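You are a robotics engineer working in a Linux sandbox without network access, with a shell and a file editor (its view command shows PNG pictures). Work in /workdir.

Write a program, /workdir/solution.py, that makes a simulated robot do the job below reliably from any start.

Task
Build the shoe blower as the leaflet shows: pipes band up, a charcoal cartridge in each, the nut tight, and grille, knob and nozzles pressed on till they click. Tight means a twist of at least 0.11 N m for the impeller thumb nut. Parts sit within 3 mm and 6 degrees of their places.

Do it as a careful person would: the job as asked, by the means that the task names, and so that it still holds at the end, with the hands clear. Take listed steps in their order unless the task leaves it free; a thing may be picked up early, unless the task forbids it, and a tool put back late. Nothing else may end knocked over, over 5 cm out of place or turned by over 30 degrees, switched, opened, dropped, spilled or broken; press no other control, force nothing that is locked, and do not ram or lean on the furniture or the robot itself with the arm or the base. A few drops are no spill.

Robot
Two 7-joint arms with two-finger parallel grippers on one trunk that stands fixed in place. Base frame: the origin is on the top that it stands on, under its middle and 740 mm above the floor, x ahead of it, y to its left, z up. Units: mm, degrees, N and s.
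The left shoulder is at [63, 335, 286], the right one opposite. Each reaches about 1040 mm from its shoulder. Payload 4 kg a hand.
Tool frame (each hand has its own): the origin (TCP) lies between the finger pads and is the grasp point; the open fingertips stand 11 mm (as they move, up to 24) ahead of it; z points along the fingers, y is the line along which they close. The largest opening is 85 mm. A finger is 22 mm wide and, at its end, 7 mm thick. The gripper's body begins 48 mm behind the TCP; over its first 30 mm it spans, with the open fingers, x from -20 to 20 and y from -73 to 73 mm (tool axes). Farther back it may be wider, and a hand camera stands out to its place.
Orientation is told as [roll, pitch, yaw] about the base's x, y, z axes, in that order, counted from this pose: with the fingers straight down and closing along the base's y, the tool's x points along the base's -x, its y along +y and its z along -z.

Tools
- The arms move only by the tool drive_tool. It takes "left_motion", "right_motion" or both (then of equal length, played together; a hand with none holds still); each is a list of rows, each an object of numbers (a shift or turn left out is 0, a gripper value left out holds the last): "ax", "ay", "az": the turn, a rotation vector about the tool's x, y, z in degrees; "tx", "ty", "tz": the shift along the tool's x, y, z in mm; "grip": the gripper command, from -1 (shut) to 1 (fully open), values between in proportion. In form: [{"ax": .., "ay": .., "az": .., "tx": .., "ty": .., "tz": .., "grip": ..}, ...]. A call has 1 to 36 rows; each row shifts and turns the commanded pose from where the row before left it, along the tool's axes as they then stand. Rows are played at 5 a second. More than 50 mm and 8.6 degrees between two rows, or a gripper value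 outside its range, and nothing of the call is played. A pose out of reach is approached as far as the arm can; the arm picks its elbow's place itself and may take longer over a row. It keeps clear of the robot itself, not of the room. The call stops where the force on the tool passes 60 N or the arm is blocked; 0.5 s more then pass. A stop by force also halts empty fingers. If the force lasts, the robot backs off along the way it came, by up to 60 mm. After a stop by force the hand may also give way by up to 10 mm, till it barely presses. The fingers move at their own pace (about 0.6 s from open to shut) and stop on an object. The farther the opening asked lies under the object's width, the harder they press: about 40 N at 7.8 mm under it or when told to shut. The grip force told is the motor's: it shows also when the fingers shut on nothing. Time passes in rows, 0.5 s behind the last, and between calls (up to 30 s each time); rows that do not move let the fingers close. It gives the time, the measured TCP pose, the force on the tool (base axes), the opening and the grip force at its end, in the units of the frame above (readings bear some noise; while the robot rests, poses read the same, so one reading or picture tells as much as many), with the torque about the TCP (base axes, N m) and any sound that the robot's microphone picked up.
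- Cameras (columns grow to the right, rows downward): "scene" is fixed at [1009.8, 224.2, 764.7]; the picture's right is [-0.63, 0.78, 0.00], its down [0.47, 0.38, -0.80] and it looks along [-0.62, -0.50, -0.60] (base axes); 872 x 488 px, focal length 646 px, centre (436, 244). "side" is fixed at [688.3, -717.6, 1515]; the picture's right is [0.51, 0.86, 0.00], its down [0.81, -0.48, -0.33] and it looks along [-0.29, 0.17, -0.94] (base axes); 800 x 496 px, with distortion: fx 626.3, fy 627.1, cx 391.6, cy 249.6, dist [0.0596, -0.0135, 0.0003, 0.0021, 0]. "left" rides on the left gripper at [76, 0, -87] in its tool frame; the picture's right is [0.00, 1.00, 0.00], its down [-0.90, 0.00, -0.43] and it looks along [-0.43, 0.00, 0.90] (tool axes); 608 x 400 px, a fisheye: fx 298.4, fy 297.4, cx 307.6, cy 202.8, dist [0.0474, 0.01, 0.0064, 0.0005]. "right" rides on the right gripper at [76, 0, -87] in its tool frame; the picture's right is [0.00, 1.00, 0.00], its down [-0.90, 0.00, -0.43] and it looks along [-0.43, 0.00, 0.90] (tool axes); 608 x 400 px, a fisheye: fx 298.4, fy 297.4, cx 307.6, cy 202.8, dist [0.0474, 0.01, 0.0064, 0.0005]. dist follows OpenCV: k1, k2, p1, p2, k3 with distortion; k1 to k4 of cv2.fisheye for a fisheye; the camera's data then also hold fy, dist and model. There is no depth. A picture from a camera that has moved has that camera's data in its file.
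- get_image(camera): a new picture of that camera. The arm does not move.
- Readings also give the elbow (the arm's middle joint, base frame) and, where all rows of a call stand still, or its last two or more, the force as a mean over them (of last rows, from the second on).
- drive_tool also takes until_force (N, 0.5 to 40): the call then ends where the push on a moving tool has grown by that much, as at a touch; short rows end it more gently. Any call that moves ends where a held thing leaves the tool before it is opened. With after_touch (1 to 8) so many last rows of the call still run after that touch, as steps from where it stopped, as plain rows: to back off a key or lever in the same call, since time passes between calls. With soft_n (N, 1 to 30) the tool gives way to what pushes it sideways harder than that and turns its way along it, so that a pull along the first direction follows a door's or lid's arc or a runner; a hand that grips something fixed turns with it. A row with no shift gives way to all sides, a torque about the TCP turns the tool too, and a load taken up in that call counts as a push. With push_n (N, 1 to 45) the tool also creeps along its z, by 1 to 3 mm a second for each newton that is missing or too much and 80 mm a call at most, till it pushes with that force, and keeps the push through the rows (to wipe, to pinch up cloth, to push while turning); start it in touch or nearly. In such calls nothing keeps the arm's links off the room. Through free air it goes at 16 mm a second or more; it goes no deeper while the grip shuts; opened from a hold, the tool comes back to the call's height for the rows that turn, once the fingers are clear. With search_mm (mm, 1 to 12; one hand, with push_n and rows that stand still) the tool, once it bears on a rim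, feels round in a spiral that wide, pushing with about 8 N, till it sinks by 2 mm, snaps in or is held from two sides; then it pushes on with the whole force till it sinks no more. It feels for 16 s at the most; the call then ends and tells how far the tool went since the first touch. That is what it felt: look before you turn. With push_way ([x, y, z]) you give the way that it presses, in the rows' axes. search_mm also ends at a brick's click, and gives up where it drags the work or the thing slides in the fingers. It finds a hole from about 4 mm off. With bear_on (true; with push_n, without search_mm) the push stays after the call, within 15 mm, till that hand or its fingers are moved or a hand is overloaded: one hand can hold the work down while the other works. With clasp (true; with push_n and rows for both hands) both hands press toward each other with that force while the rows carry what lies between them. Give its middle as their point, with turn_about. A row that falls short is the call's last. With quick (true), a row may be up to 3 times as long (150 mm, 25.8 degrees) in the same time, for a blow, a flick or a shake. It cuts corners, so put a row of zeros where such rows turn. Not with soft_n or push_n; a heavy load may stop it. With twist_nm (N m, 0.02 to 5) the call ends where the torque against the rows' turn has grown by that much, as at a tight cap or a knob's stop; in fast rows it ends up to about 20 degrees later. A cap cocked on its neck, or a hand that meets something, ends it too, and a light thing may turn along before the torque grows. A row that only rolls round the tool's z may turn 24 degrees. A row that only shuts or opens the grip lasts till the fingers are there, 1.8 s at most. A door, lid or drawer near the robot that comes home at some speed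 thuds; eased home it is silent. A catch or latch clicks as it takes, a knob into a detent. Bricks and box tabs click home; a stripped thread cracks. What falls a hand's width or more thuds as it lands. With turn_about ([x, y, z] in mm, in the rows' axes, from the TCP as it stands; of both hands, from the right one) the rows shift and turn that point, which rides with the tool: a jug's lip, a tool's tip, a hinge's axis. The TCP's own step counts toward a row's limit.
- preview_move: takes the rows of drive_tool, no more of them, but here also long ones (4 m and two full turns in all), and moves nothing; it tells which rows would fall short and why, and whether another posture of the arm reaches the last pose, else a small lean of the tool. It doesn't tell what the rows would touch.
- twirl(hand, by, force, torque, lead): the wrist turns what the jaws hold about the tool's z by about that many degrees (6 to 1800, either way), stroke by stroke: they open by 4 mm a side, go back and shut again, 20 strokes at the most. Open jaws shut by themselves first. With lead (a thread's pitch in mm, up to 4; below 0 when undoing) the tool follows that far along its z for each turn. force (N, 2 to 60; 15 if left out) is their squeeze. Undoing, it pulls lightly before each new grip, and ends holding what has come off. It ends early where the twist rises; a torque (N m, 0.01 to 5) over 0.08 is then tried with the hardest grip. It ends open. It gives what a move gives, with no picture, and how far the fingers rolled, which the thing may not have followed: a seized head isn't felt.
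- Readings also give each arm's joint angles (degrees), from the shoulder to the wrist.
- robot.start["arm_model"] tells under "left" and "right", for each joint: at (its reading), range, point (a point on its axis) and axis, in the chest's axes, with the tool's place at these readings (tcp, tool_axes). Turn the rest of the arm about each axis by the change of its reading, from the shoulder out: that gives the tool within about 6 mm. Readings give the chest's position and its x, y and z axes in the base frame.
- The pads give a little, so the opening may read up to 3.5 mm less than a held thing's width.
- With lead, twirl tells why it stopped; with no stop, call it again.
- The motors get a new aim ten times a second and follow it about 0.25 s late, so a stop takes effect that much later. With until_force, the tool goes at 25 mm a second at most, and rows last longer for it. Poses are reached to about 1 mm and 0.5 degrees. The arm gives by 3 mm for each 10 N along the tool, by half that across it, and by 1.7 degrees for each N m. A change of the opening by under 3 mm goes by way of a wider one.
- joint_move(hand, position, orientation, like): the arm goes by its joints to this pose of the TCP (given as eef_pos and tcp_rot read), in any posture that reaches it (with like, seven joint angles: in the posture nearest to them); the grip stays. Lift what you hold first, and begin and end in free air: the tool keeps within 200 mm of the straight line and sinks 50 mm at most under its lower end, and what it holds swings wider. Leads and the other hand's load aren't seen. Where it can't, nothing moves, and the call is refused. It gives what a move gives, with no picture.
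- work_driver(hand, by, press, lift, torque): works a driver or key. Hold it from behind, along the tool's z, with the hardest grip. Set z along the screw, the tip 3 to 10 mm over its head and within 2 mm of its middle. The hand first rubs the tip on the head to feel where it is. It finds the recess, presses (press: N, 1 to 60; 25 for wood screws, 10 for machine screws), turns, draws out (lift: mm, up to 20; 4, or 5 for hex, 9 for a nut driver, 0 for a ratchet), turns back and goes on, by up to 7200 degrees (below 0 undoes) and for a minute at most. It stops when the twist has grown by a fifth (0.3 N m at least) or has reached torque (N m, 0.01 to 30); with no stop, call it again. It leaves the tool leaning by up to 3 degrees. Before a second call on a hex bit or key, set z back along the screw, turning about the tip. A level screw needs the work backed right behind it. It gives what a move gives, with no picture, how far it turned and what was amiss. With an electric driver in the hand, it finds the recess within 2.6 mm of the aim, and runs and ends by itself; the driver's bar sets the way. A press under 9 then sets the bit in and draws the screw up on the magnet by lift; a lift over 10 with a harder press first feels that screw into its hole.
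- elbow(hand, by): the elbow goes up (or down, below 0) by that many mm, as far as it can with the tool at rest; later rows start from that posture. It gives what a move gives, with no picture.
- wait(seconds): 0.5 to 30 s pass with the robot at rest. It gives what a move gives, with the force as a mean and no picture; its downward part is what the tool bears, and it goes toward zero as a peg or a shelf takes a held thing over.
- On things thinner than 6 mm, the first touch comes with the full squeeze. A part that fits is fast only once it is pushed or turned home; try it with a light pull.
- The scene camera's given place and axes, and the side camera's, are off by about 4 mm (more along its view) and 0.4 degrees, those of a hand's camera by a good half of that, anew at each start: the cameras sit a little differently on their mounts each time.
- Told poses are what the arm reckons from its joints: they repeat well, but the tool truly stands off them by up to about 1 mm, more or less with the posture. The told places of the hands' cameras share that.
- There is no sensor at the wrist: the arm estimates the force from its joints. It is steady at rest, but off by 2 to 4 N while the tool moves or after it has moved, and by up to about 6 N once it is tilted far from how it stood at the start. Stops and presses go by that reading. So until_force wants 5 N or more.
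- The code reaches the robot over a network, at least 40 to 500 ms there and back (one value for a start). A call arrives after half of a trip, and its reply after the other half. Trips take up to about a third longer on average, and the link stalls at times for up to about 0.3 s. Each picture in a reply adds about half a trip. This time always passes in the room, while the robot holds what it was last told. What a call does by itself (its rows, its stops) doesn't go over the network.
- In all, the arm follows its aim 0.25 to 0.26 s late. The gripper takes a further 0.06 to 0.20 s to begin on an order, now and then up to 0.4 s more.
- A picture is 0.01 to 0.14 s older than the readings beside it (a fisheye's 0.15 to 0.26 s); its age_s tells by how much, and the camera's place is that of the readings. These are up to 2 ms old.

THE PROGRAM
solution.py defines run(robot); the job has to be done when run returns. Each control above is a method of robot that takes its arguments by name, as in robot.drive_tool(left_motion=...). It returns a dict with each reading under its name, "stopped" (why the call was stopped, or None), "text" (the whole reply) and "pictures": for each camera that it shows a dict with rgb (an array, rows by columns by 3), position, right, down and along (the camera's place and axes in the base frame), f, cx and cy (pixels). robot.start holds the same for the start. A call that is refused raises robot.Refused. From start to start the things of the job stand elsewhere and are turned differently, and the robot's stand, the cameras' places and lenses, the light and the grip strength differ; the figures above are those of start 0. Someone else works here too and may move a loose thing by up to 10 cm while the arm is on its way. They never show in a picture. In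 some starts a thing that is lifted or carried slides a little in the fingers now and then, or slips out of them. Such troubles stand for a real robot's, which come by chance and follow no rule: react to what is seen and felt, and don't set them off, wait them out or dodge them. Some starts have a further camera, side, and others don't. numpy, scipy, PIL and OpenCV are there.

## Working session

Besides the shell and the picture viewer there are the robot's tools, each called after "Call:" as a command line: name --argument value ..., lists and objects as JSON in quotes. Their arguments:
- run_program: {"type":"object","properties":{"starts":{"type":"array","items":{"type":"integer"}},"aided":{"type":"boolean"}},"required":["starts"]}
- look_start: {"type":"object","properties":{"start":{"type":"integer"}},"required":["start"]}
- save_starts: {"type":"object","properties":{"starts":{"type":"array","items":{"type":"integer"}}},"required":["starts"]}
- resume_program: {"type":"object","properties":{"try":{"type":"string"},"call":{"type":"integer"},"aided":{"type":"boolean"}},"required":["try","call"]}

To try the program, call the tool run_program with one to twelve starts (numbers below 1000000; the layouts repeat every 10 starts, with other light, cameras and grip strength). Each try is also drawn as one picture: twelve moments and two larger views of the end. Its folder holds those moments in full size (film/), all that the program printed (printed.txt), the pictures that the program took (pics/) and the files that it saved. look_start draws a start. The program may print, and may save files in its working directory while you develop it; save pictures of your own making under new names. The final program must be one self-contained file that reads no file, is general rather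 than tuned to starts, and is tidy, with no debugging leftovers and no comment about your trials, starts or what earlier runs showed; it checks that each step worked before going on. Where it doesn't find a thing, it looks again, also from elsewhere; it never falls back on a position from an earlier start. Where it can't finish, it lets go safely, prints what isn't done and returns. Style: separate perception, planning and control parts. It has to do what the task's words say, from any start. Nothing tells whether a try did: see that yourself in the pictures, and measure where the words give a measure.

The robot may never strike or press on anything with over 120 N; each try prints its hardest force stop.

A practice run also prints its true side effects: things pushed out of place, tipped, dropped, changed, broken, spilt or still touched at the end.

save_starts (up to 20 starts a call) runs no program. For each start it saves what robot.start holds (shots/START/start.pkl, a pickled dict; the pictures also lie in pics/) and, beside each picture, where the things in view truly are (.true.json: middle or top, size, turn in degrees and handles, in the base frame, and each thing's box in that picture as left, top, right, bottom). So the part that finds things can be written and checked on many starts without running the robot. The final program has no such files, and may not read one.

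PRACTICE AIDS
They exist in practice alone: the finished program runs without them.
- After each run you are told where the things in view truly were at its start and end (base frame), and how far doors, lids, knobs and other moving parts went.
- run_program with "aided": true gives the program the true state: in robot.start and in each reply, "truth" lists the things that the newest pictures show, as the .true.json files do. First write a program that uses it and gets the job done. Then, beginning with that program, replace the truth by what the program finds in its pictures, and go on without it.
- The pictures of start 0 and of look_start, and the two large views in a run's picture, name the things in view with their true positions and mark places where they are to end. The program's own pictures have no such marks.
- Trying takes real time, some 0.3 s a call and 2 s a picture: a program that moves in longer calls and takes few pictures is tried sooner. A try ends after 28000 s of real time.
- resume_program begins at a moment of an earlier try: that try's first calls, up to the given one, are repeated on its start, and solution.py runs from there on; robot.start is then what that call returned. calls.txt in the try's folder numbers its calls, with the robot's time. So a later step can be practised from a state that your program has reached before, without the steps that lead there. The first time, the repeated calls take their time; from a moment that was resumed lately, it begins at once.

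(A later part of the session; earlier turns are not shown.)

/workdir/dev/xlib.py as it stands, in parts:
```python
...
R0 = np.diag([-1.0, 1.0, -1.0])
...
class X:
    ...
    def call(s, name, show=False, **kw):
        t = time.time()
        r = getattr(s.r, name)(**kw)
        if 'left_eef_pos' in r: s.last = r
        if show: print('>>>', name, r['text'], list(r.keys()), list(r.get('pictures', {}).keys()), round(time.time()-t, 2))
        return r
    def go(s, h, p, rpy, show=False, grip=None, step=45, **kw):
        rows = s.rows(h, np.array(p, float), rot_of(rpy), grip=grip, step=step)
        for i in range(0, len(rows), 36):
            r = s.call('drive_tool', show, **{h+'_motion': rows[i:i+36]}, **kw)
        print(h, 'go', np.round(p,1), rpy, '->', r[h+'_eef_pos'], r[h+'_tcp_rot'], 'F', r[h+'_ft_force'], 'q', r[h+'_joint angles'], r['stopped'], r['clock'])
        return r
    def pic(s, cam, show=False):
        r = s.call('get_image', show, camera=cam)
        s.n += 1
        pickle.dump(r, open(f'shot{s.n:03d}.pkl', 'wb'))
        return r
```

View /tmp/m.png

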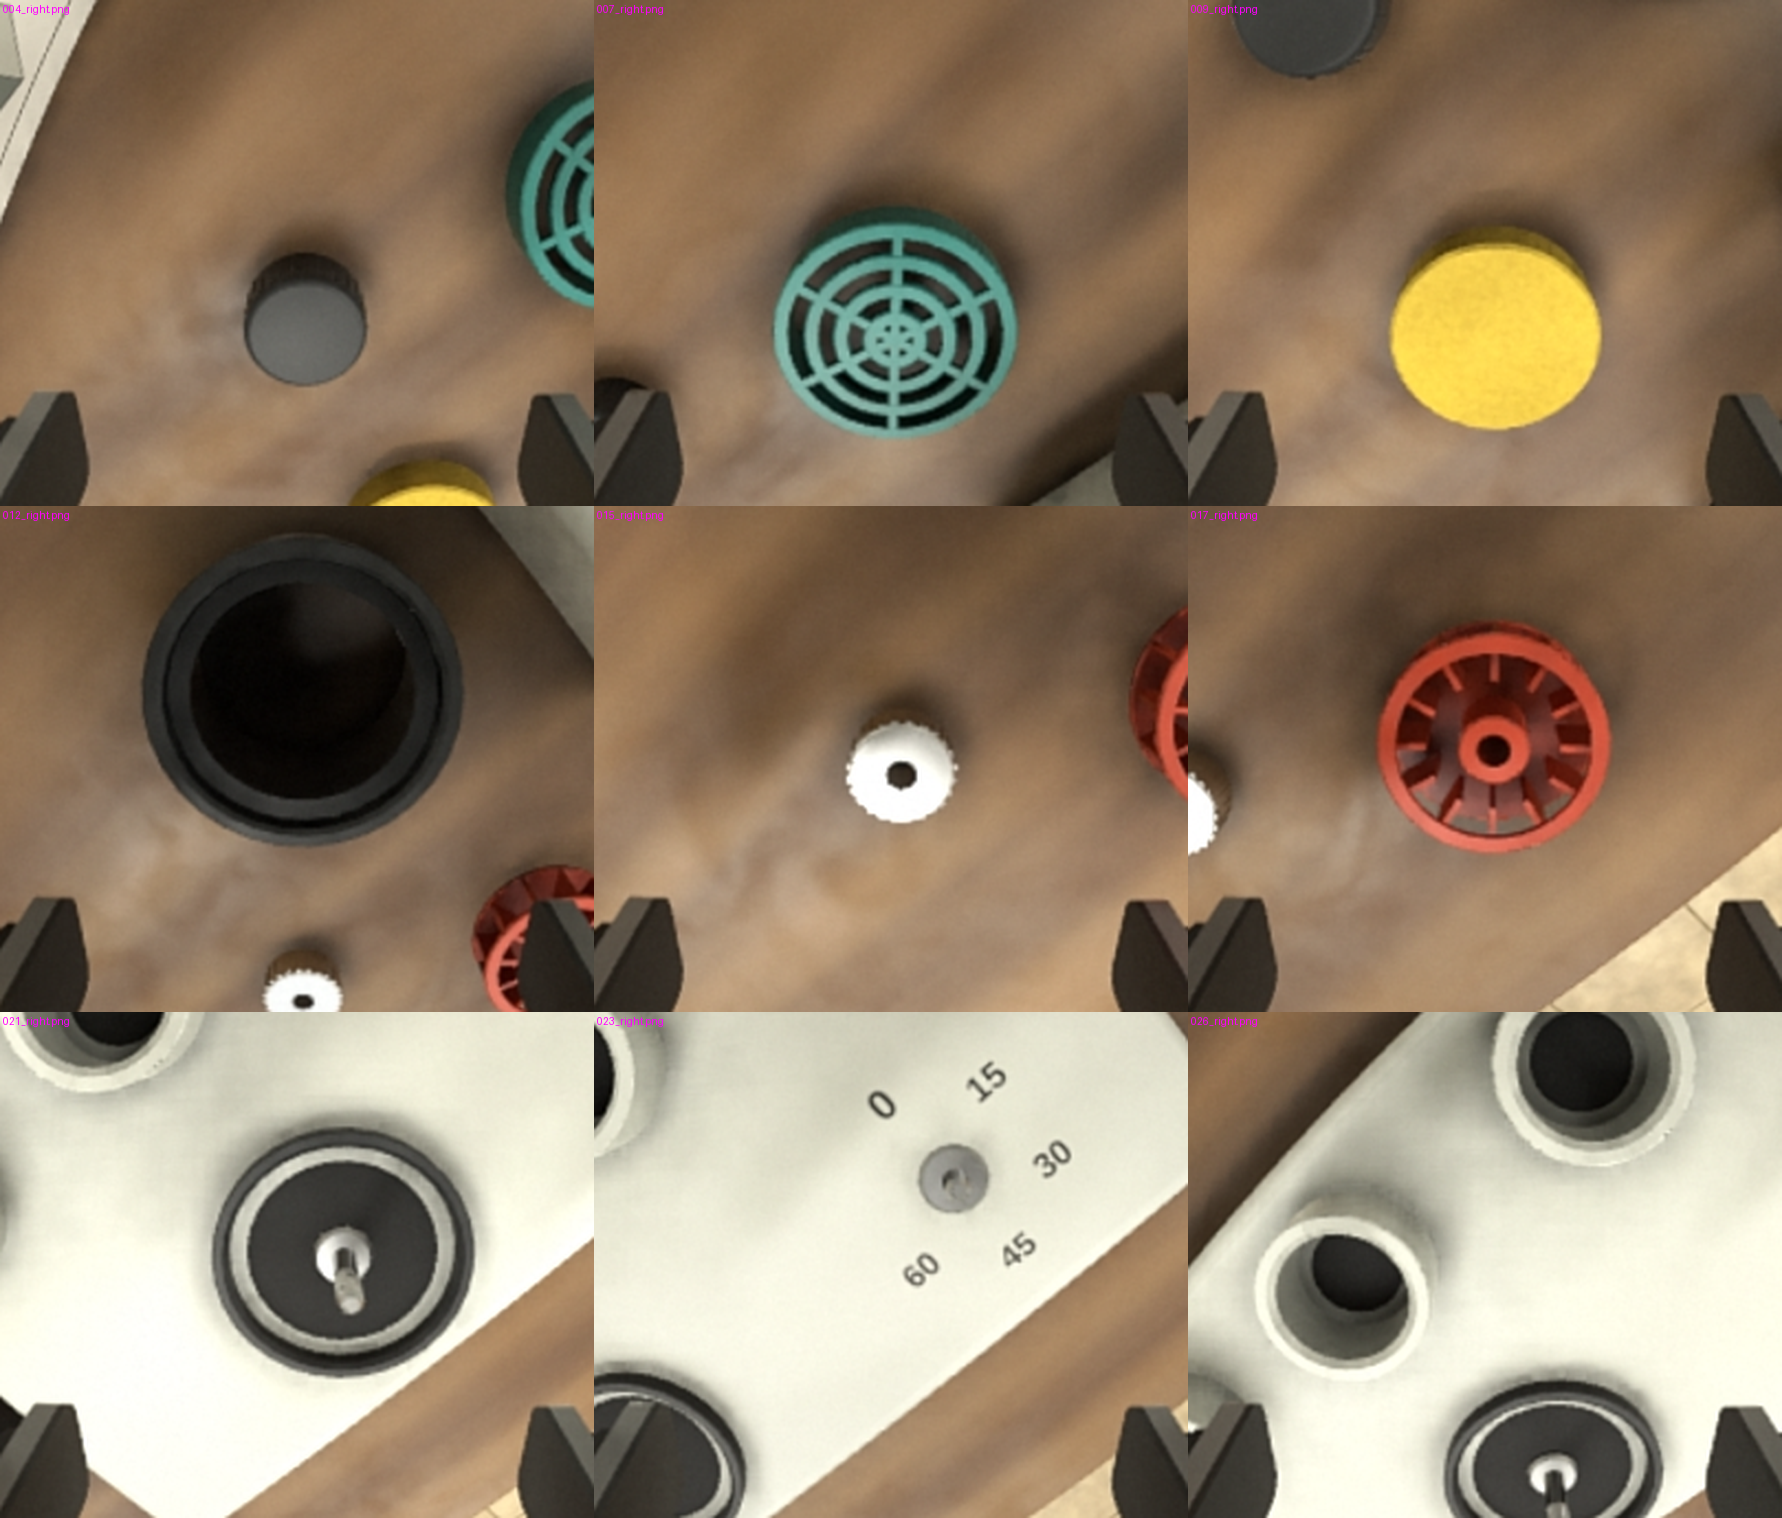

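View /tmp/n.png

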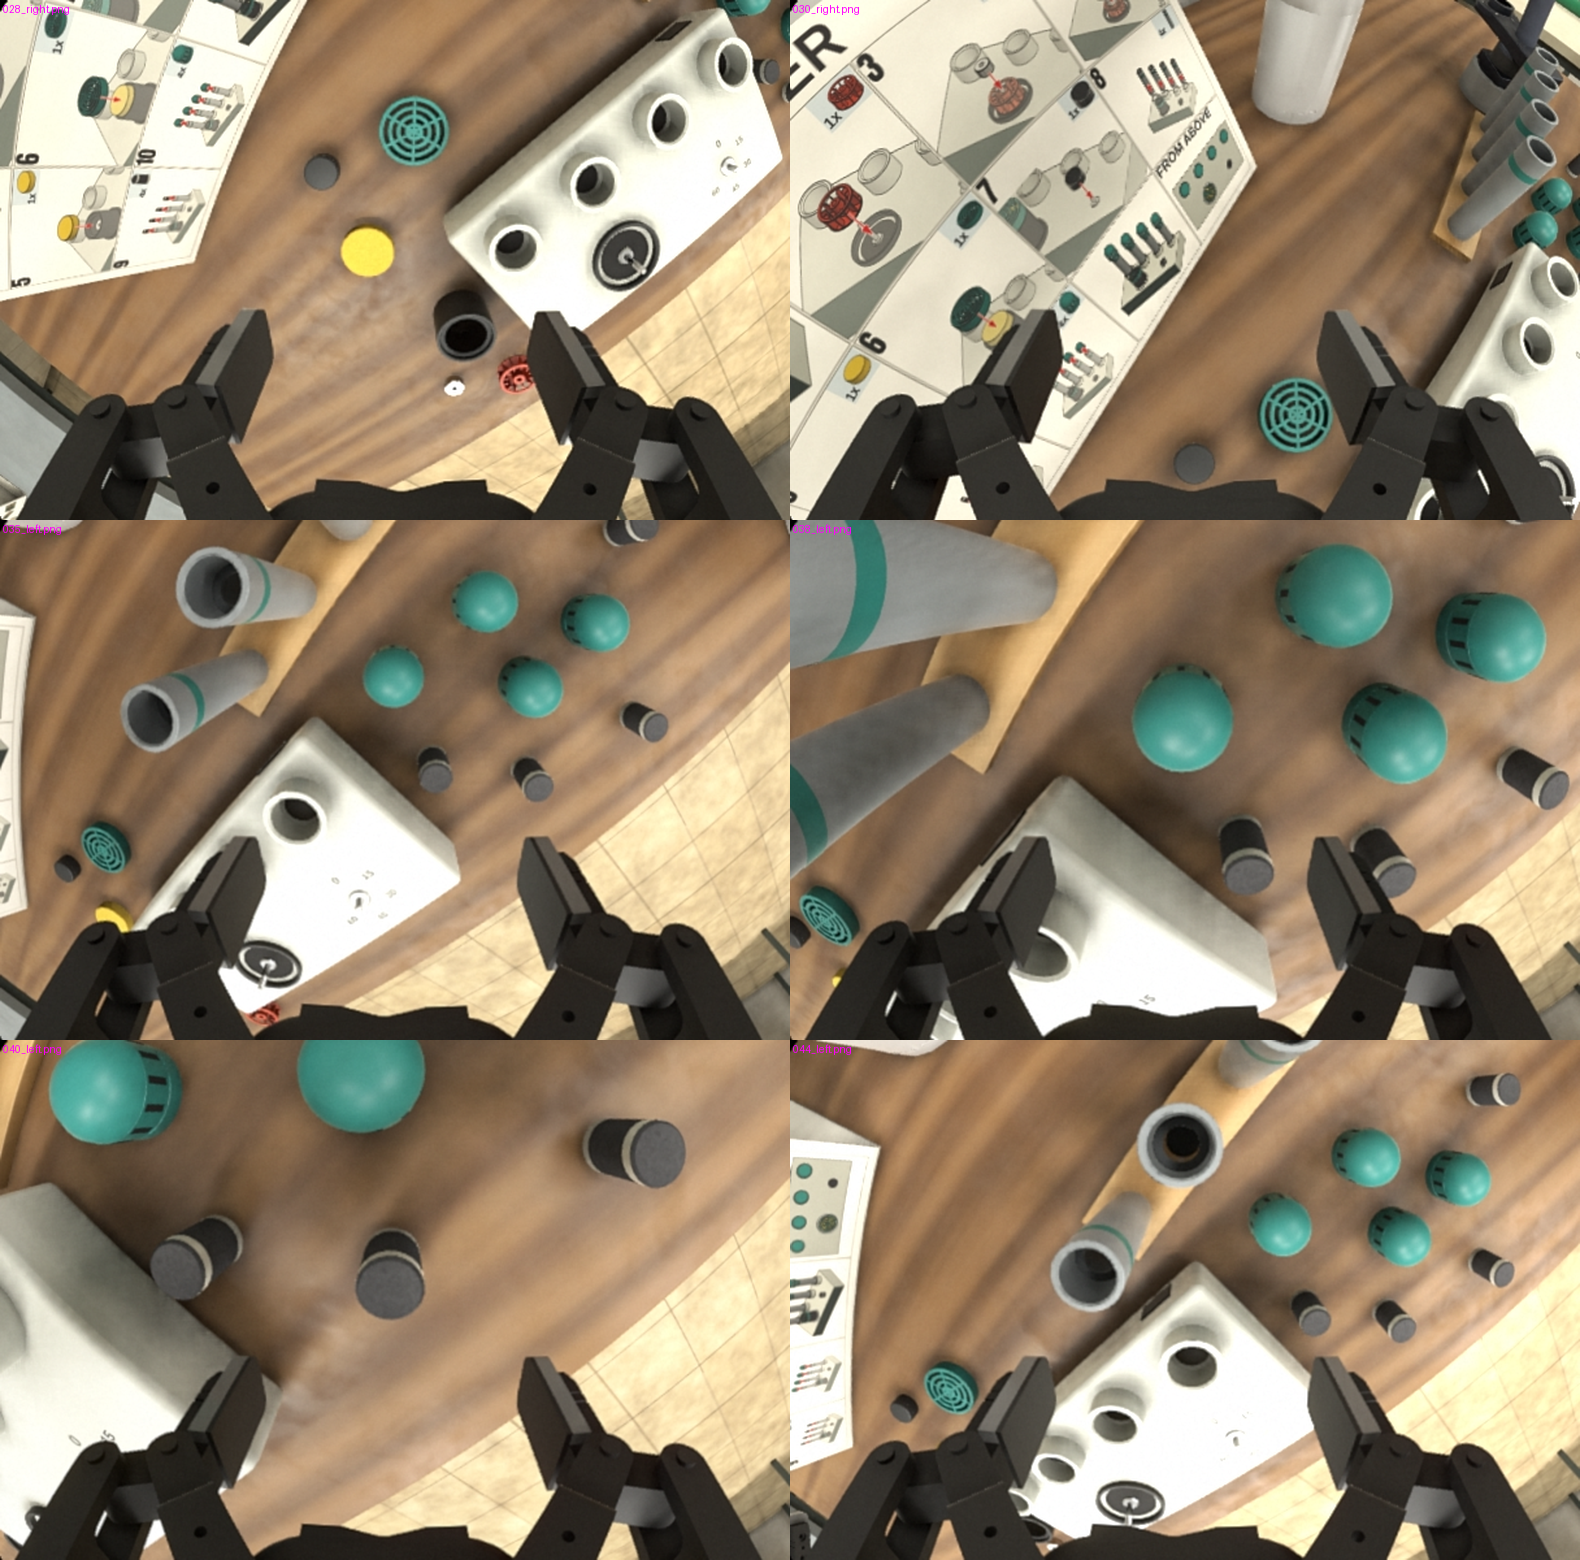

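```bash
cd /workdir; cat dev/xlib.py > solution.py; cat >> solution.py <<'EOF'
def run(robot):
    x = X(robot)
    h='right'
    def rel(n=1, **k):
        r = x.call('drive_tool', right_motion=[k]+[dict(tx=0)]*(n-1))
        print('rel', n, k, r['right_eef_pos'], r['right_tcp_rot'], r['right_ft_force'], r.get('right_mean force'), r['clock'])
    x.go(h, [470,-190,200], [0,0,0])
    rel(tx=0); rel(tx=0); rel(3, tx=0)
    r=x.call('wait', seconds=3); print(r['right_eef_pos'], r['right_tcp_rot'])
    for k in range(4): rel(tx=0.3)
    for k in range(4): rel(tx=-0.3)
    for k in range(3): rel(ty=1)
    for k in range(3): rel(ty=-1)
    for k in range(3): rel(tx=20); rel(tx=-20)
    for k in range(2): rel(tz=20); rel(tz=-20)
    for k in range(2): rel(3, ty=40); rel(3, ty=-40)
    for g in (0.5, 0.0, -0.3, -0.5, -0.8, -1, 1):
        r = x.call('drive_tool', right_motion=[dict(grip=g)]); print(g, r['right_opening'], r['right_grasp_force'], r['clock'])
        if g in (0.0, -0.5, -1): x.pic(h)
    x.go('left', [350,330,372], [0,0,0])
    c = np.array([443,-175,0.])
    for yaw, z, off in [(0,200,0),(0,140,0),(45,140,0),(90,200,0),(90,140,0),(135,140,0),(180,200,0),(180,140,0),(180,300,0),(222,140,0),(222,130,80),(222,130,-80),(222,130,0),(135,130,0),(42,130,80),(42,130,-80),(42,130,0),(0,300,0)]:
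        p = c + [0,0,z] + off*np.array([-0.669,0.743,0])
        if yaw==222 or yaw == 42: p[2] = 160
        x.go(h, p, [0,0,yaw]); rel(2, tx=0); x.pic(h)
EOF
```

```text
(no output)
```

Call:
run_program --starts '[7]' --aided true

```text
start 7: the program ran to its end; ended at 110 s after 98 calls; force stops 0; side effects: none; picture: runs/004_start7/film.png
truly, at the start (base frame, mm): blower base middle [443.0, -175.0, 45.0], turned 132.0 degrees; fan impeller middle [680.0, -240.0, 9.0], turned 120.0 degrees; fan cowl middle [599.0, -315.0, 23.0], turned 126.0 degrees; filter pad middle [523.0, -409.0, 7.0], turned 128.0 degrees; air pipe middle [242.0, -166.0, 75.0], turned 143.0 degrees; charcoal cartridge middle [318.0, -28.0, 20.0], turned 150.0 degrees; air pipe middle [190.0, -127.0, 75.0], turned 143.0 degrees; charcoal cartridge middle [326.0, 49.0, 20.0], turned 110.0 degrees; air pipe middle [139.0, -88.0, 75.0], turned 143.0 degrees; charcoal cartridge middle [276.0, 140.0, 20.0], turned 114.0 degrees; air pipe middle [87.0, -49.0, 75.0], turned 143.0 degrees; charcoal cartridge middle [131.0, 107.0, 20.0], turned 111.0 degrees; impeller thumb nut middle [697.0, -314.0, 6.0], turned 112.0 degrees; intake grille middle [413.0, -368.0, 7.0], turned 119.0 degrees; timer knob middle [447.0, -447.0, 9.0], turned 150.0 degrees; air nozzle middle [249.0, -59.0, 22.0], turned 122.0 degrees
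truly, at the end (base frame, mm): blower base middle [443.0, -175.0, 45.0], turned 132.0 degrees; fan impeller middle [680.0, -240.0, 9.0], turned 120.0 degrees; fan cowl middle [599.0, -315.0, 23.0], turned 126.0 degrees; filter pad middle [523.0, -409.0, 7.0], turned 128.0 degrees; air pipe middle [242.0, -166.0, 75.0], turned 143.0 degrees; charcoal cartridge middle [318.0, -28.0, 20.0], turned 150.0 degrees; air pipe middle [190.0, -127.0, 75.0], turned 143.0 degrees; charcoal cartridge middle [326.0, 49.0, 20.0], turned 110.0 degrees; air pipe middle [139.0, -88.0, 75.0], turned 143.0 degrees; charcoal cartridge middle [276.0, 140.0, 20.0], turned 114.0 degrees; air pipe middle [87.0, -49.0, 75.0], turned 143.0 degrees; charcoal cartridge middle [131.0, 107.0, 20.0], turned 111.0 degrees; impeller thumb nut middle [697.0, -314.0, 6.0], turned 112.0 degrees; intake grille middle [413.0, -368.0, 7.0], turned 119.0 degrees; timer knob middle [447.0, -447.0, 9.0], turned 150.0 degrees; air nozzle middle [249.0, -59.0, 22.0], turned 122.0 degrees
.6, -16.4] None 78.2
rel 2 {'tx': 0} [442.6, -175.4, 299.9] [0.0, 0.1, 179.9] [0.0, -0.5, -1.1] [-0.15, -0.55, -1.3] 79.3
right go [ 443. -175.  160.] [0, 0, 222] -> [443.3, -174.5, 159.3] [-0.4, 0.0, -138.1] F [-0.8, 0.1, 1.6] q [29.8, 24.2, 11.2, 105.8, -6.4, 50.7, 26.4] None 81.6
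rel 2 {'tx': 0} [443.5, -174.6, 159.9] [-0.4, 0.1, -138.2] [-0.9, 0.3, 1.4] [-0.73, 0.16, 1.45] 82.8
right go [ 389.5 -115.6  160. ] [0, 0, 222] -> [389.0, -116.1, 159.5] [0.2, -0.2, -137.8] F [0.4, -1.5, 0.6] q [40.5, 21.9, 9.9, 109.6, -4.5, 49.1, 13.9] None 84.3
rel 2 {'tx': 0} [388.8, -115.7, 159.4] [0.0, -0.2, -137.8] [0.5, -0.7, 1.1] [0.56, -0.89, 1.09] 85.4
right go [ 496.5 -234.4  160. ] [0, 0, 222] -> [496.9, -235.2, 161.7] [0.2, 0.2, -138.1] F [0.3, -0.2, -0.9] q [21.0, 27.5, 12.8, 99.7, -7.3, 53.3, 36.6] None 87.5
rel 2 {'tx': 0} [496.6, -234.7, 161.8] [0.3, 0.2, -138.1] [0.0, 0.0, -0.9] [0.17, -0.17, -1.02] 88.7
right go [ 443. -175.  160.] [0, 0, 222] -> [442.4, -175.2, 159.9] [0.0, -0.1, -138.1] F [0.2, -1.2, 0.3] q [30.4, 24.0, 11.7, 106.0, -6.0, 50.6, 26.0] None 90.3
rel 2 {'tx': 0} [442.8, -175.4, 159.7] [-0.1, -0.1, -138.1] [-0.2, -0.8, 0.2] [-0.15, -0.77, 0.28] 91.4
right go [ 443. -175.  130.] [0, 0, 135] -> [442.5, -174.8, 129.7] [-0.1, -0.2, 135.2] F [1.1, 0.4, 0.6] q [45.3, 29.2, 33.3, 109.0, -21.4, 48.0, -45.7] None 94.7
rel 2 {'tx': 0} [442.7, -174.9, 129.9] [-0.1, -0.1, 135.4] [0.7, 0.6, 0.1] [0.68, 0.58, 0.23] 95.8
right go [ 389.5 -115.6  160. ] [0, 0, 42] -> [390.0, -115.3, 159.7] [-0.2, -0.2, 41.9] F [1.5, -1.0, -1.2] q [75.8, 32.0, 62.3, 110.9, -33.7, 57.5, -136.1] None 99.3
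rel 2 {'tx': 0} [389.8, -115.3, 160.1] [-0.1, -0.2, 42.0] [1.7, -0.8, -1.0] [1.69, -0.83, -1.17] 100.5
right go [ 496.5 -234.4  160. ] [0, 0, 42] -> [496.1, -235.3, 159.0] [0.1, 0.2, 41.8] F [-0.1, 0.6, 0.4] q [48.6, 37.1, 57.4, 100.6, -34.8, 62.4, -117.5] None 102.5
rel 2 {'tx': 0} [496.1, -235.2, 159.1] [0.0, 0.2, 41.8] [0.1, 0.4, -0.2] [-0.01, 0.44, -0.04] 103.7
right go [ 443. -175.  160.] [0, 0, 42] -> [442.7, -174.8, 160.4] [-0.2, 0.1, 41.8] F [0.2, 0.0, -0.1] q [62.0, 33.5, 59.6, 107.0, -33.4, 59.2, -126.7] None 105.2
rel 2 {'tx': 0} [442.9, -175.2, 160.8] [0.0, 0.2, 41.8] [0.2, -0.1, 0.0] [0.24, -0.16, -0.18] 106.3
right go [ 443. -175.  300.] [0, 0, 0] -> [442.8, -175.0, 300.2] [0.0, -0.4, 0.0] F [1.6, -0.4, -0.7] q [73.8, 31.1, 83.1, 92.2, -31.1, 84.1, -168.6] None 108.6
rel 2 {'tx': 0} [442.9, -175.6, 299.7] [0.0, -0.3, 0.1] [1.5, -0.8, 0.2] [1.36, -0.8, 0.17] 109.8
```

```bash
cd /workdir/runs/004_start7; cut -c1-200 printed.txt
```

```text
right go [ 470 -190  200] [0, 0, 0] -> [469.9, -190.5, 199.6] [-0.1, -0.1, 0.0] F [-1.1, 1.0, -0.4] q [61.1, 35.0, 66.7, 99.9, -34.4, 68.6, -164.8] None 2.6
rel 1 {'tx': 0} [469.9, -190.4, 199.7] [-0.1, -0.1, 0.0] [-1.1, 0.8, -0.6] [-0.95, 0.87, -0.63] 4.4
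rel 1 {'tx': 0} [469.9, -190.4, 199.7] [-0.1, -0.1, 0.0] [-0.8, 0.9, -0.6] [-0.96, 0.88, -0.51] 5.3
rel 3 {'tx': 0} [469.9, -190.4, 199.7] [-0.1, -0.1, 0.0] [-1.0, 0.8, -0.5] [-1.02, 0.82, -0.51] 6.7
[469.9, -190.3, 199.7] [-0.1, -0.1, 0.0]
rel 1 {'tx': 0.3} [469.9, -190.4, 199.7] [-0.1, -0.1, 0.0] [-1.0, 0.9, -0.2] None 11.4
rel 1 {'tx': 0.3} [469.9, -190.3, 199.7] [-0.1, -0.1, 0.0] [-0.7, 0.8, -0.2] None 12.3
rel 1 {'tx': 0.3} [468.7, -189.4, 199.9] [-0.1, -0.1, 0.0] [0.3, 0.3, 0.2] None 13.2
rel 1 {'tx': 0.3} [468.8, -189.4, 200.0] [-0.1, -0.1, 0.0] [0.2, 0.3, 0.3] None 14.2
rel 1 {'tx': -0.3} [468.8, -189.4, 200.0] [-0.1, -0.1, 0.0] [0.3, 0.3, 0.0] None 15.2
rel 1 {'tx': -0.3} [468.8, -189.4, 200.0] [-0.1, -0.1, 0.0] [0.3, 0.4, 0.0] None 16.2
rel 1 {'tx': -0.3} [469.9, -189.4, 199.8] [-0.1, -0.1, 0.0] [-0.2, 0.2, 0.0] None 17.2
rel 1 {'tx': -0.3} [469.9, -189.3, 199.8] [-0.1, -0.1, 0.0] [-0.3, 0.2, 0.2] None 18.3
rel 1 {'ty': 1} [469.9, -189.3, 199.8] [-0.1, -0.1, 0.0] [-0.3, 0.3, 0.1] None 19.2
rel 1 {'ty': 1} [469.8, -188.1, 199.9] [-0.1, -0.1, 0.1] [0.1, 0.0, 0.2] None 20.2
rel 1 {'ty': 1} [469.6, -187.0, 199.8] [-0.1, -0.1, 0.1] [-0.4, -0.4, 0.2] None 21.1
rel 1 {'ty': -1} [469.9, -187.9, 199.7] [-0.1, 0.0, 0.0] [-1.0, 0.3, 0.3] None 22.1
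rel 1 {'ty': -1} [469.7, -189.1, 199.5] [-0.1, -0.1, 0.0] [-1.3, 0.6, 0.1] None 23.0
rel 1 {'ty': -1} [469.9, -190.2, 199.7] [-0.1, -0.1, 0.0] [-1.1, 0.7, -0.1] None 24.0
rel 1 {'tx': 20} [449.9, -190.4, 199.6] [-0.1, -0.1, 0.0] [1.4, 1.1, 0.2] None 24.9
rel 1 {'tx': -20} [470.1, -189.4, 200.3] [-0.1, 0.0, 0.0] [-2.0, 0.8, -0.7] None 25.9
rel 1 {'tx': 20} [449.6, -190.8, 199.8] [0.0, -0.1, 0.0] [0.8, 1.0, 1.0] None 26.8
rel 1 {'tx': -20} [469.7, -189.8, 199.9] [-0.1, 0.0, 0.0] [-2.8, -0.3, -2.0] None 27.8
rel 1 {'tx': 20} [449.8, -190.0, 199.6] [-0.1, -0.1, 0.0] [1.2, -0.2, -1.4] None 28.7
rel 1 {'tx': -20} [470.3, -189.7, 199.9] [-0.1, 0.0, 0.0] [-0.9, 0.4, -0.1] None 29.7
rel 1 {'tz': 20} [469.8, -190.0, 179.4] [-0.1, 0.0, 0.0] [1.0, 1.1, 0.2] None 30.6
rel 1 {'tz': -20} [469.3, -190.0, 200.2] [0.0, -0.1, 0.1] [0.6, 1.1, -2.7] None 31.6
rel 1 {'tz': 20} [470.3, -189.9, 180.0] [-0.1, 0.0, 0.0] [1.0, 0.3, 0.8] None 32.6
rel 1 {'tz': -20} [469.9, -190.1, 199.9] [0.0, -0.1, 0.0] [-0.4, 0.4, -0.8] None 33.5
rel 3 {'ty': 40} [469.6, -149.9, 199.9] [-0.1, 0.0, 0.0] [0.5, -0.6, -1.2] [0.42, -0.33, -0.53] 34.9
rel 3 {'ty': -40} [469.8, -189.9, 199.8] [0.0, -0.1, 0.0] [-0.6, 4.0, -0.5] [-0.81, 3.25, -0.54] 36.2
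rel 3 {'ty': 40} [469.9, -149.9, 200.2] [-0.1, 0.0, 0.0] [-0.4, 0.9, -0.2] [-0.14, 1.45, -0.44] 37.5
rel 3 {'ty': -40} [469.4, -189.8, 200.1] [0.0, -0.1, 0.0] [0.6, 1.0, -1.2] [0.57, 0.75, -1.21] 39.0
0.5 64.4 0.0 40.1
0.0 42.4 0.0 41.5
-0.3 30.4 0.1 43.0
-0.5 21.2 0.0 44.3
-0.8 8.4 0.0 45.9
-1 0.0 26.9 47.0
1 84.8 0.0 49.1
left go [350 330 372] [0, 0, 0] -> [350.3, 330.4, 371.6] [-0.2, -0.1, 0.0] F [1.3, -0.2, 2.0] q [46.2, -5.9, 42.1, 98.8, 3.8, 85.5, 175.3] None 52.4
right go [ 443. -175.  200.] [0, 0, 0] -> [443.8, -174.8, 200.5] [-0.1, -0.1, 0.0] F [0.0, -0.7, -0.6] q [67.6, 33.9, 70.3, 103.5, -34.5, 67.7, -166.4] None 53.5
rel 2 {'tx': 0} [443.8, -175.0, 200.2] [-0.1, 0.0, 0.1] [-0.3, -0.7, -0.7] [-0.1, -0.39, -0.65] 54.6
right go [ 443. -175.  140.] [0, 0, 0] -> [442.5, -175.6, 139.2] [-0.1, 0.1, 0.0] F [-0.7, 1.0, 0.5] q [64.0, 38.7, 64.9, 108.9, -40.8, 59.8, -161.3] None 56.1
rel 2 {'tx': 0} [442.5, -175.2, 140.0] [-0.1, 0.0, 0.1] [-0.5, 0.8, -0.2] [-0.48, 0.98, 0.04] 57.3
right go [ 443. -175.  140.] [0, 0, 45] -> [443.6, -174.6, 140.4] [0.4, -0.5, 44.6] F [-0.5, -0.4, 0.2] q [57.4, 33.1, 52.7, 108.7, -33.0, 54.5, -124.5] None 59.6
rel 2 {'tx': 0} [443.4, -174.6, 140.2] [0.3, -0.4, 44.5] [0.1, -0.4, 0.4] [-0.05, -0.51, 0.38] 60.7
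right go [ 443. -175.  200.] [0, 0, 90] -> [443.3, -174.8, 200.4] [-0.2, 0.0, 90.2] F [0.0, -0.6, -2.7] q [54.4, 24.5, 45.3, 103.3, -19.7, 60.3, -91.6] None 63.0
rel 2 {'tx': 0} [443.2, -175.0, 199.9] [-0.2, 0.1, 90.0] [0.7, -0.3, -2.2] [0.52, -0.37, -2.35] 64.2
right go [ 443. -175.  140.] [0, 0, 90] -> [442.6, -174.7, 140.2] [0.3, 0.1, 90.0] F [-0.7, 0.8, -0.1] q [50.9, 30.0, 41.6, 108.1, -25.0, 51.7, -87.2] None 65.6
rel 2 {'tx': 0} [442.4, -174.6, 140.6] [0.3, 0.0, 90.0] [-0.5, 1.1, -0.7] [-0.65, 1.07, -0.62] 66.8
right go [ 443. -175.  140.] [0, 0, 135] -> [443.4, -175.1, 139.8] [0.0, 0.0, 135.4] F [0.3, -0.2, -0.7] q [42.4, 27.5, 28.7, 108.0, -17.1, 48.8, -49.6] None 69.0
rel 2 {'tx': 0} [443.1, -175.1, 139.5] [0.0, 0.0, 135.2] [0.0, -0.3, -0.3] [0.02, -0.01, -0.18] 70.2
right go [ 443. -175.  200.] [0, 0, 180] -> [442.7, -174.9, 200.2] [-0.1, 0.1, 180.0] F [-0.2, 0.6, -0.4] q [37.2, 20.9, 20.7, 102.7, -8.6, 57.7, -13.2] None 72.5
rel 2 {'tx': 0} [442.7, -174.9, 200.1] [0.0, 0.1, 179.8] [-0.3, 0.7, -0.2] [-0.37, 0.61, -0.1] 73.6
right go [ 443. -175.  140.] [0, 0, 180] -> [443.1, -175.4, 139.3] [0.2, -0.3, -179.6] F [-1.5, -0.1, 1.3] q [35.4, 26.5, 18.8, 107.5, -11.1, 48.0, -10.5] None 75.2
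rel 2 {'tx': 0} [443.3, -175.1, 140.3] [0.1, -0.1, -179.6] [-1.0, -0.6, 1.0] [-1.17, -0.41, 1.16] 76.3
right go [ 443. -175.  300.] [0, 0, 180] -> [442.0, -175.6, 299.9] [-0.1, 0.3, 179.9] F [-0.1, -0.3, -2.1] q [37.4, 14.9, 20.3, 91.2, -5.3, 74.6, -16.4] None 78.2
rel 2 {'tx': 0} [442.6, -175.4, 299.9] [0.0, 0.1, 179.9] [0.0, -0.5, -1.1] [-0.15, -0.55, -1.3] 79.3
right go [ 443. -175.  160.] [0, 0, 222] -> [443.3, -174.5, 159.3] [-0.4, 0.0, -138.1] F [-0.8, 0.1, 1.6] q [29.8, 24.2, 11.2, 105.8, -6.4, 50.7, 26.4] None 81.6
rel 2 {'tx': 0} [443.5, -174.6, 159.9] [-0.4, 0.1, -138.2] [-0.9, 0.3, 1.4] [-0.73, 0.16, 1.45] 82.8
right go [ 389.5 -115.6  160. ] [0, 0, 222] -> [389.0, -116.1, 159.5] [0.2, -0.2, -137.8] F [0.4, -1.5, 0.6] q [40.5, 21.9, 9.9, 109.6, -4.5, 49.1, 13.9] None 84.3
rel 2 {'tx': 0} [388.8, -115.7, 159.4] [0.0, -0.2, -137.8] [0.5, -0.7, 1.1] [0.56, -0.89, 1.09] 85.4
right go [ 496.5 -234.4  160. ] [0, 0, 222] -> [496.9, -235.2, 161.7] [0.2, 0.2, -138.1] F [0.3, -0.2, -0.9] q [21.0, 27.5, 12.8, 99.7, -7.3, 53.3, 36.6] None 87.5
rel 2 {'tx': 0} [496.6, -234.7, 161.8] [0.3, 0.2, -138.1] [0.0, 0.0, -0.9] [0.17, -0.17, -1.02] 88.7
right go [ 443. -175.  160.] [0, 0, 222] -> [442.4, -175.2, 159.9] [0.0, -0.1, -138.1] F [0.2, -1.2, 0.3] q [30.4, 24.0, 11.7, 106.0, -6.0, 50.6, 26.0] None 90.3
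rel 2 {'tx': 0} [442.8, -175.4, 159.7] [-0.1, -0.1, -138.1] [-0.2, -0.8, 0.2] [-0.15, -0.77, 0.28] 91.4
right go [ 443. -175.  130.] [0, 0, 135] -> [442.5, -174.8, 129.7] [-0.1, -0.2, 135.2] F [1.1, 0.4, 0.6] q [45.3, 29.2, 33.3, 109.0, -21.4, 48.0, -45.7] None 94.7
rel 2 {'tx': 0} [442.7, -174.9, 129.9] [-0.1, -0.1, 135.4] [0.7, 0.6, 0.1] [0.68, 0.58, 0.23] 95.8
right go [ 389.5 -115.6  160. ] [0, 0, 42] -> [390.0, -115.3, 159.7] [-0.2, -0.2, 41.9] F [1.5, -1.0, -1.2] q [75.8, 32.0, 62.3, 110.9, -33.7, 57.5, -136.1] None 99.3
rel 2 {'tx': 0} [389.8, -115.3, 160.1] [-0.1, -0.2, 42.0] [1.7, -0.8, -1.0] [1.69, -0.83, -1.17] 100.5
right go [ 496.5 -234.4  160. ] [0, 0, 42] -> [496.1, -235.3, 159.0] [0.1, 0.2, 41.8] F [-0.1, 0.6, 0.4] q [48.6, 37.1, 57.4, 100.6, -34.8, 62.4, -117.5] None 102.5
rel 2 {'tx': 0} [496.1, -235.2, 159.1] [0.0, 0.2, 41.8] [0.1, 0.4, -0.2] [-0.01, 0.44, -0.04] 103.7
right go [ 443. -175.  160.] [0, 0, 42] -> [442.7, -174.8, 160.4] [-0.2, 0.1, 41.8] F [0.2, 0.0, -0.1] q [62.0, 33.5, 59.6, 107.0, -33.4, 59.2, -126.7] None 105.2
rel 2 {'tx': 0} [442.9, -175.2, 160.8] [0.0, 0.2, 41.8] [0.2, -0.1, 0.0] [0.24, -0.16, -0.18] 106.3
right go [ 443. -175.  300.] [0, 0, 0] -> [442.8, -175.0, 300.2] [0.0, -0.4, 0.0] F [1.6, -0.4, -0.7] q [73.8, 31.1, 83.1, 92.2, -31.1, 84.1, -168.6] None 108.6
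rel 2 {'tx': 0} [442.9, -175.6, 299.7] [0.0, -0.3, 0.1] [1.5, -0.8, 0.2] [1.36, -0.8, 0.17] 109.8
```

```bash
cd /workdir; cat > dev/geo.py <<'EOF'
import numpy as np, cv2, pickle, glob
from scipy.spatial.transform import Rotation as Rot
from scipy.optimize import least_squares
from scipy.ndimage import map_coordinates
class View:
    def __init__(s, p, mount=np.zeros(6)):
        s.p=p; s.rgb=p['rgb']; s.pos0=np.array(p['position'],float)
        R=np.array([p['right'],p['down'],p['along']],float).T
        u,_,vt=np.linalg.svd(R); s.R0=u@vt
        s.fx=p['f']; s.fy=p.get('fy',p['f']); s.cx=p['cx']; s.cy=p['cy']; s.dist=np.array(p.get('dist',[0]*5)); s.model=p.get('model','radial')
        s.set(mount)
        s.img=cv2.GaussianBlur(s.rgb.astype(np.float32),(0,0),0.7)
    def set(s,m):
        s.pos=s.pos0+s.R0@m[:3]; s.R=s.R0@Rot.from_rotvec(m[3:6],degrees=True).as_matrix()
    def project(s,P):
        c=(P-s.pos)@s.R
        if s.model=='fisheye':
            r=np.hypot(c[...,0],c[...,1])+1e-9; t=np.arctan2(r,c[...,2]); k=s.dist; t2=t*t
            d=t*(1+t2*(k[0]+t2*(k[1]+t2*(k[2]+t2*k[3]))))/r
            x,y=c[...,0]*d,c[...,1]*d
        else:
            x,y=c[...,0]/c[...,2],c[...,1]/c[...,2]; r2=x*x+y*y; k=s.dist
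            g=1+r2*(k[0]+r2*(k[1]+r2*k[4]))
            x,y=x*g+2*k[2]*x*y+k[3]*(r2+2*x*x), y*g+k[2]*(r2+2*y*y)+2*k[3]*x*y
        return np.stack([s.fx*x+s.cx,s.fy*y+s.cy],-1)
    def sample(s,P):
        uv=s.project(P).astype(np.float32)
        return cv2.remap(s.img,uv[...,0],uv[...,1],cv2.INTER_LINEAR)
    def ortho(s,c,z,half,res,yaw=0):
        a=np.arange(-half[0],half[0],res); b=np.arange(-half[1],half[1],res)
        A,B=np.meshgrid(a,-b); t=np.radians(yaw)
        P=np.stack([c[0]+A*np.cos(t)-B*np.sin(t),c[1]+A*np.sin(t)+B*np.cos(t),np.full_like(A,z)],-1)
        return s.sample(P)
def load(d):
    out=[]
    for f in sorted(glob.glob(d+'/shot*.pkl')):
        r=pickle.load(open(f,'rb')); out+= [View(p) for p in r['pictures'].values()]
    return out
EOF
cat > /tmp/t.py <<'EOF'
import sys; sys.path.insert(0,'/workdir/dev')
from geo import *
V=load('/workdir/runs/004_start7')
ims=[]
for i in (3,9,15,19):
    o=V[i].ortho([443,-175],50,(180,100),0.45,132).astype(np.uint8)
    for a in range(-150,151,50): cv2.line(o,(int((a+180)/.45),0),(int((a+180)/.45),10),(255,0,255))
    for a in range(-50,51,50): cv2.line(o,(0,int((a+100)/.45)),(10,int((a+100)/.45)),(255,0,255))
    ims.append(o)
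cv2.imwrite('/tmp/m.png',np.vstack([np.hstack(ims[:2]),np.hstack(ims[2:])])[...,::-1])
cv2.imwrite('/tmp/n.png',np.hstack([V[i].rgb for i in (0,1,2)])[...,::-1])
EOF
python3 /tmp/t.py
```

```text
(no output)
```

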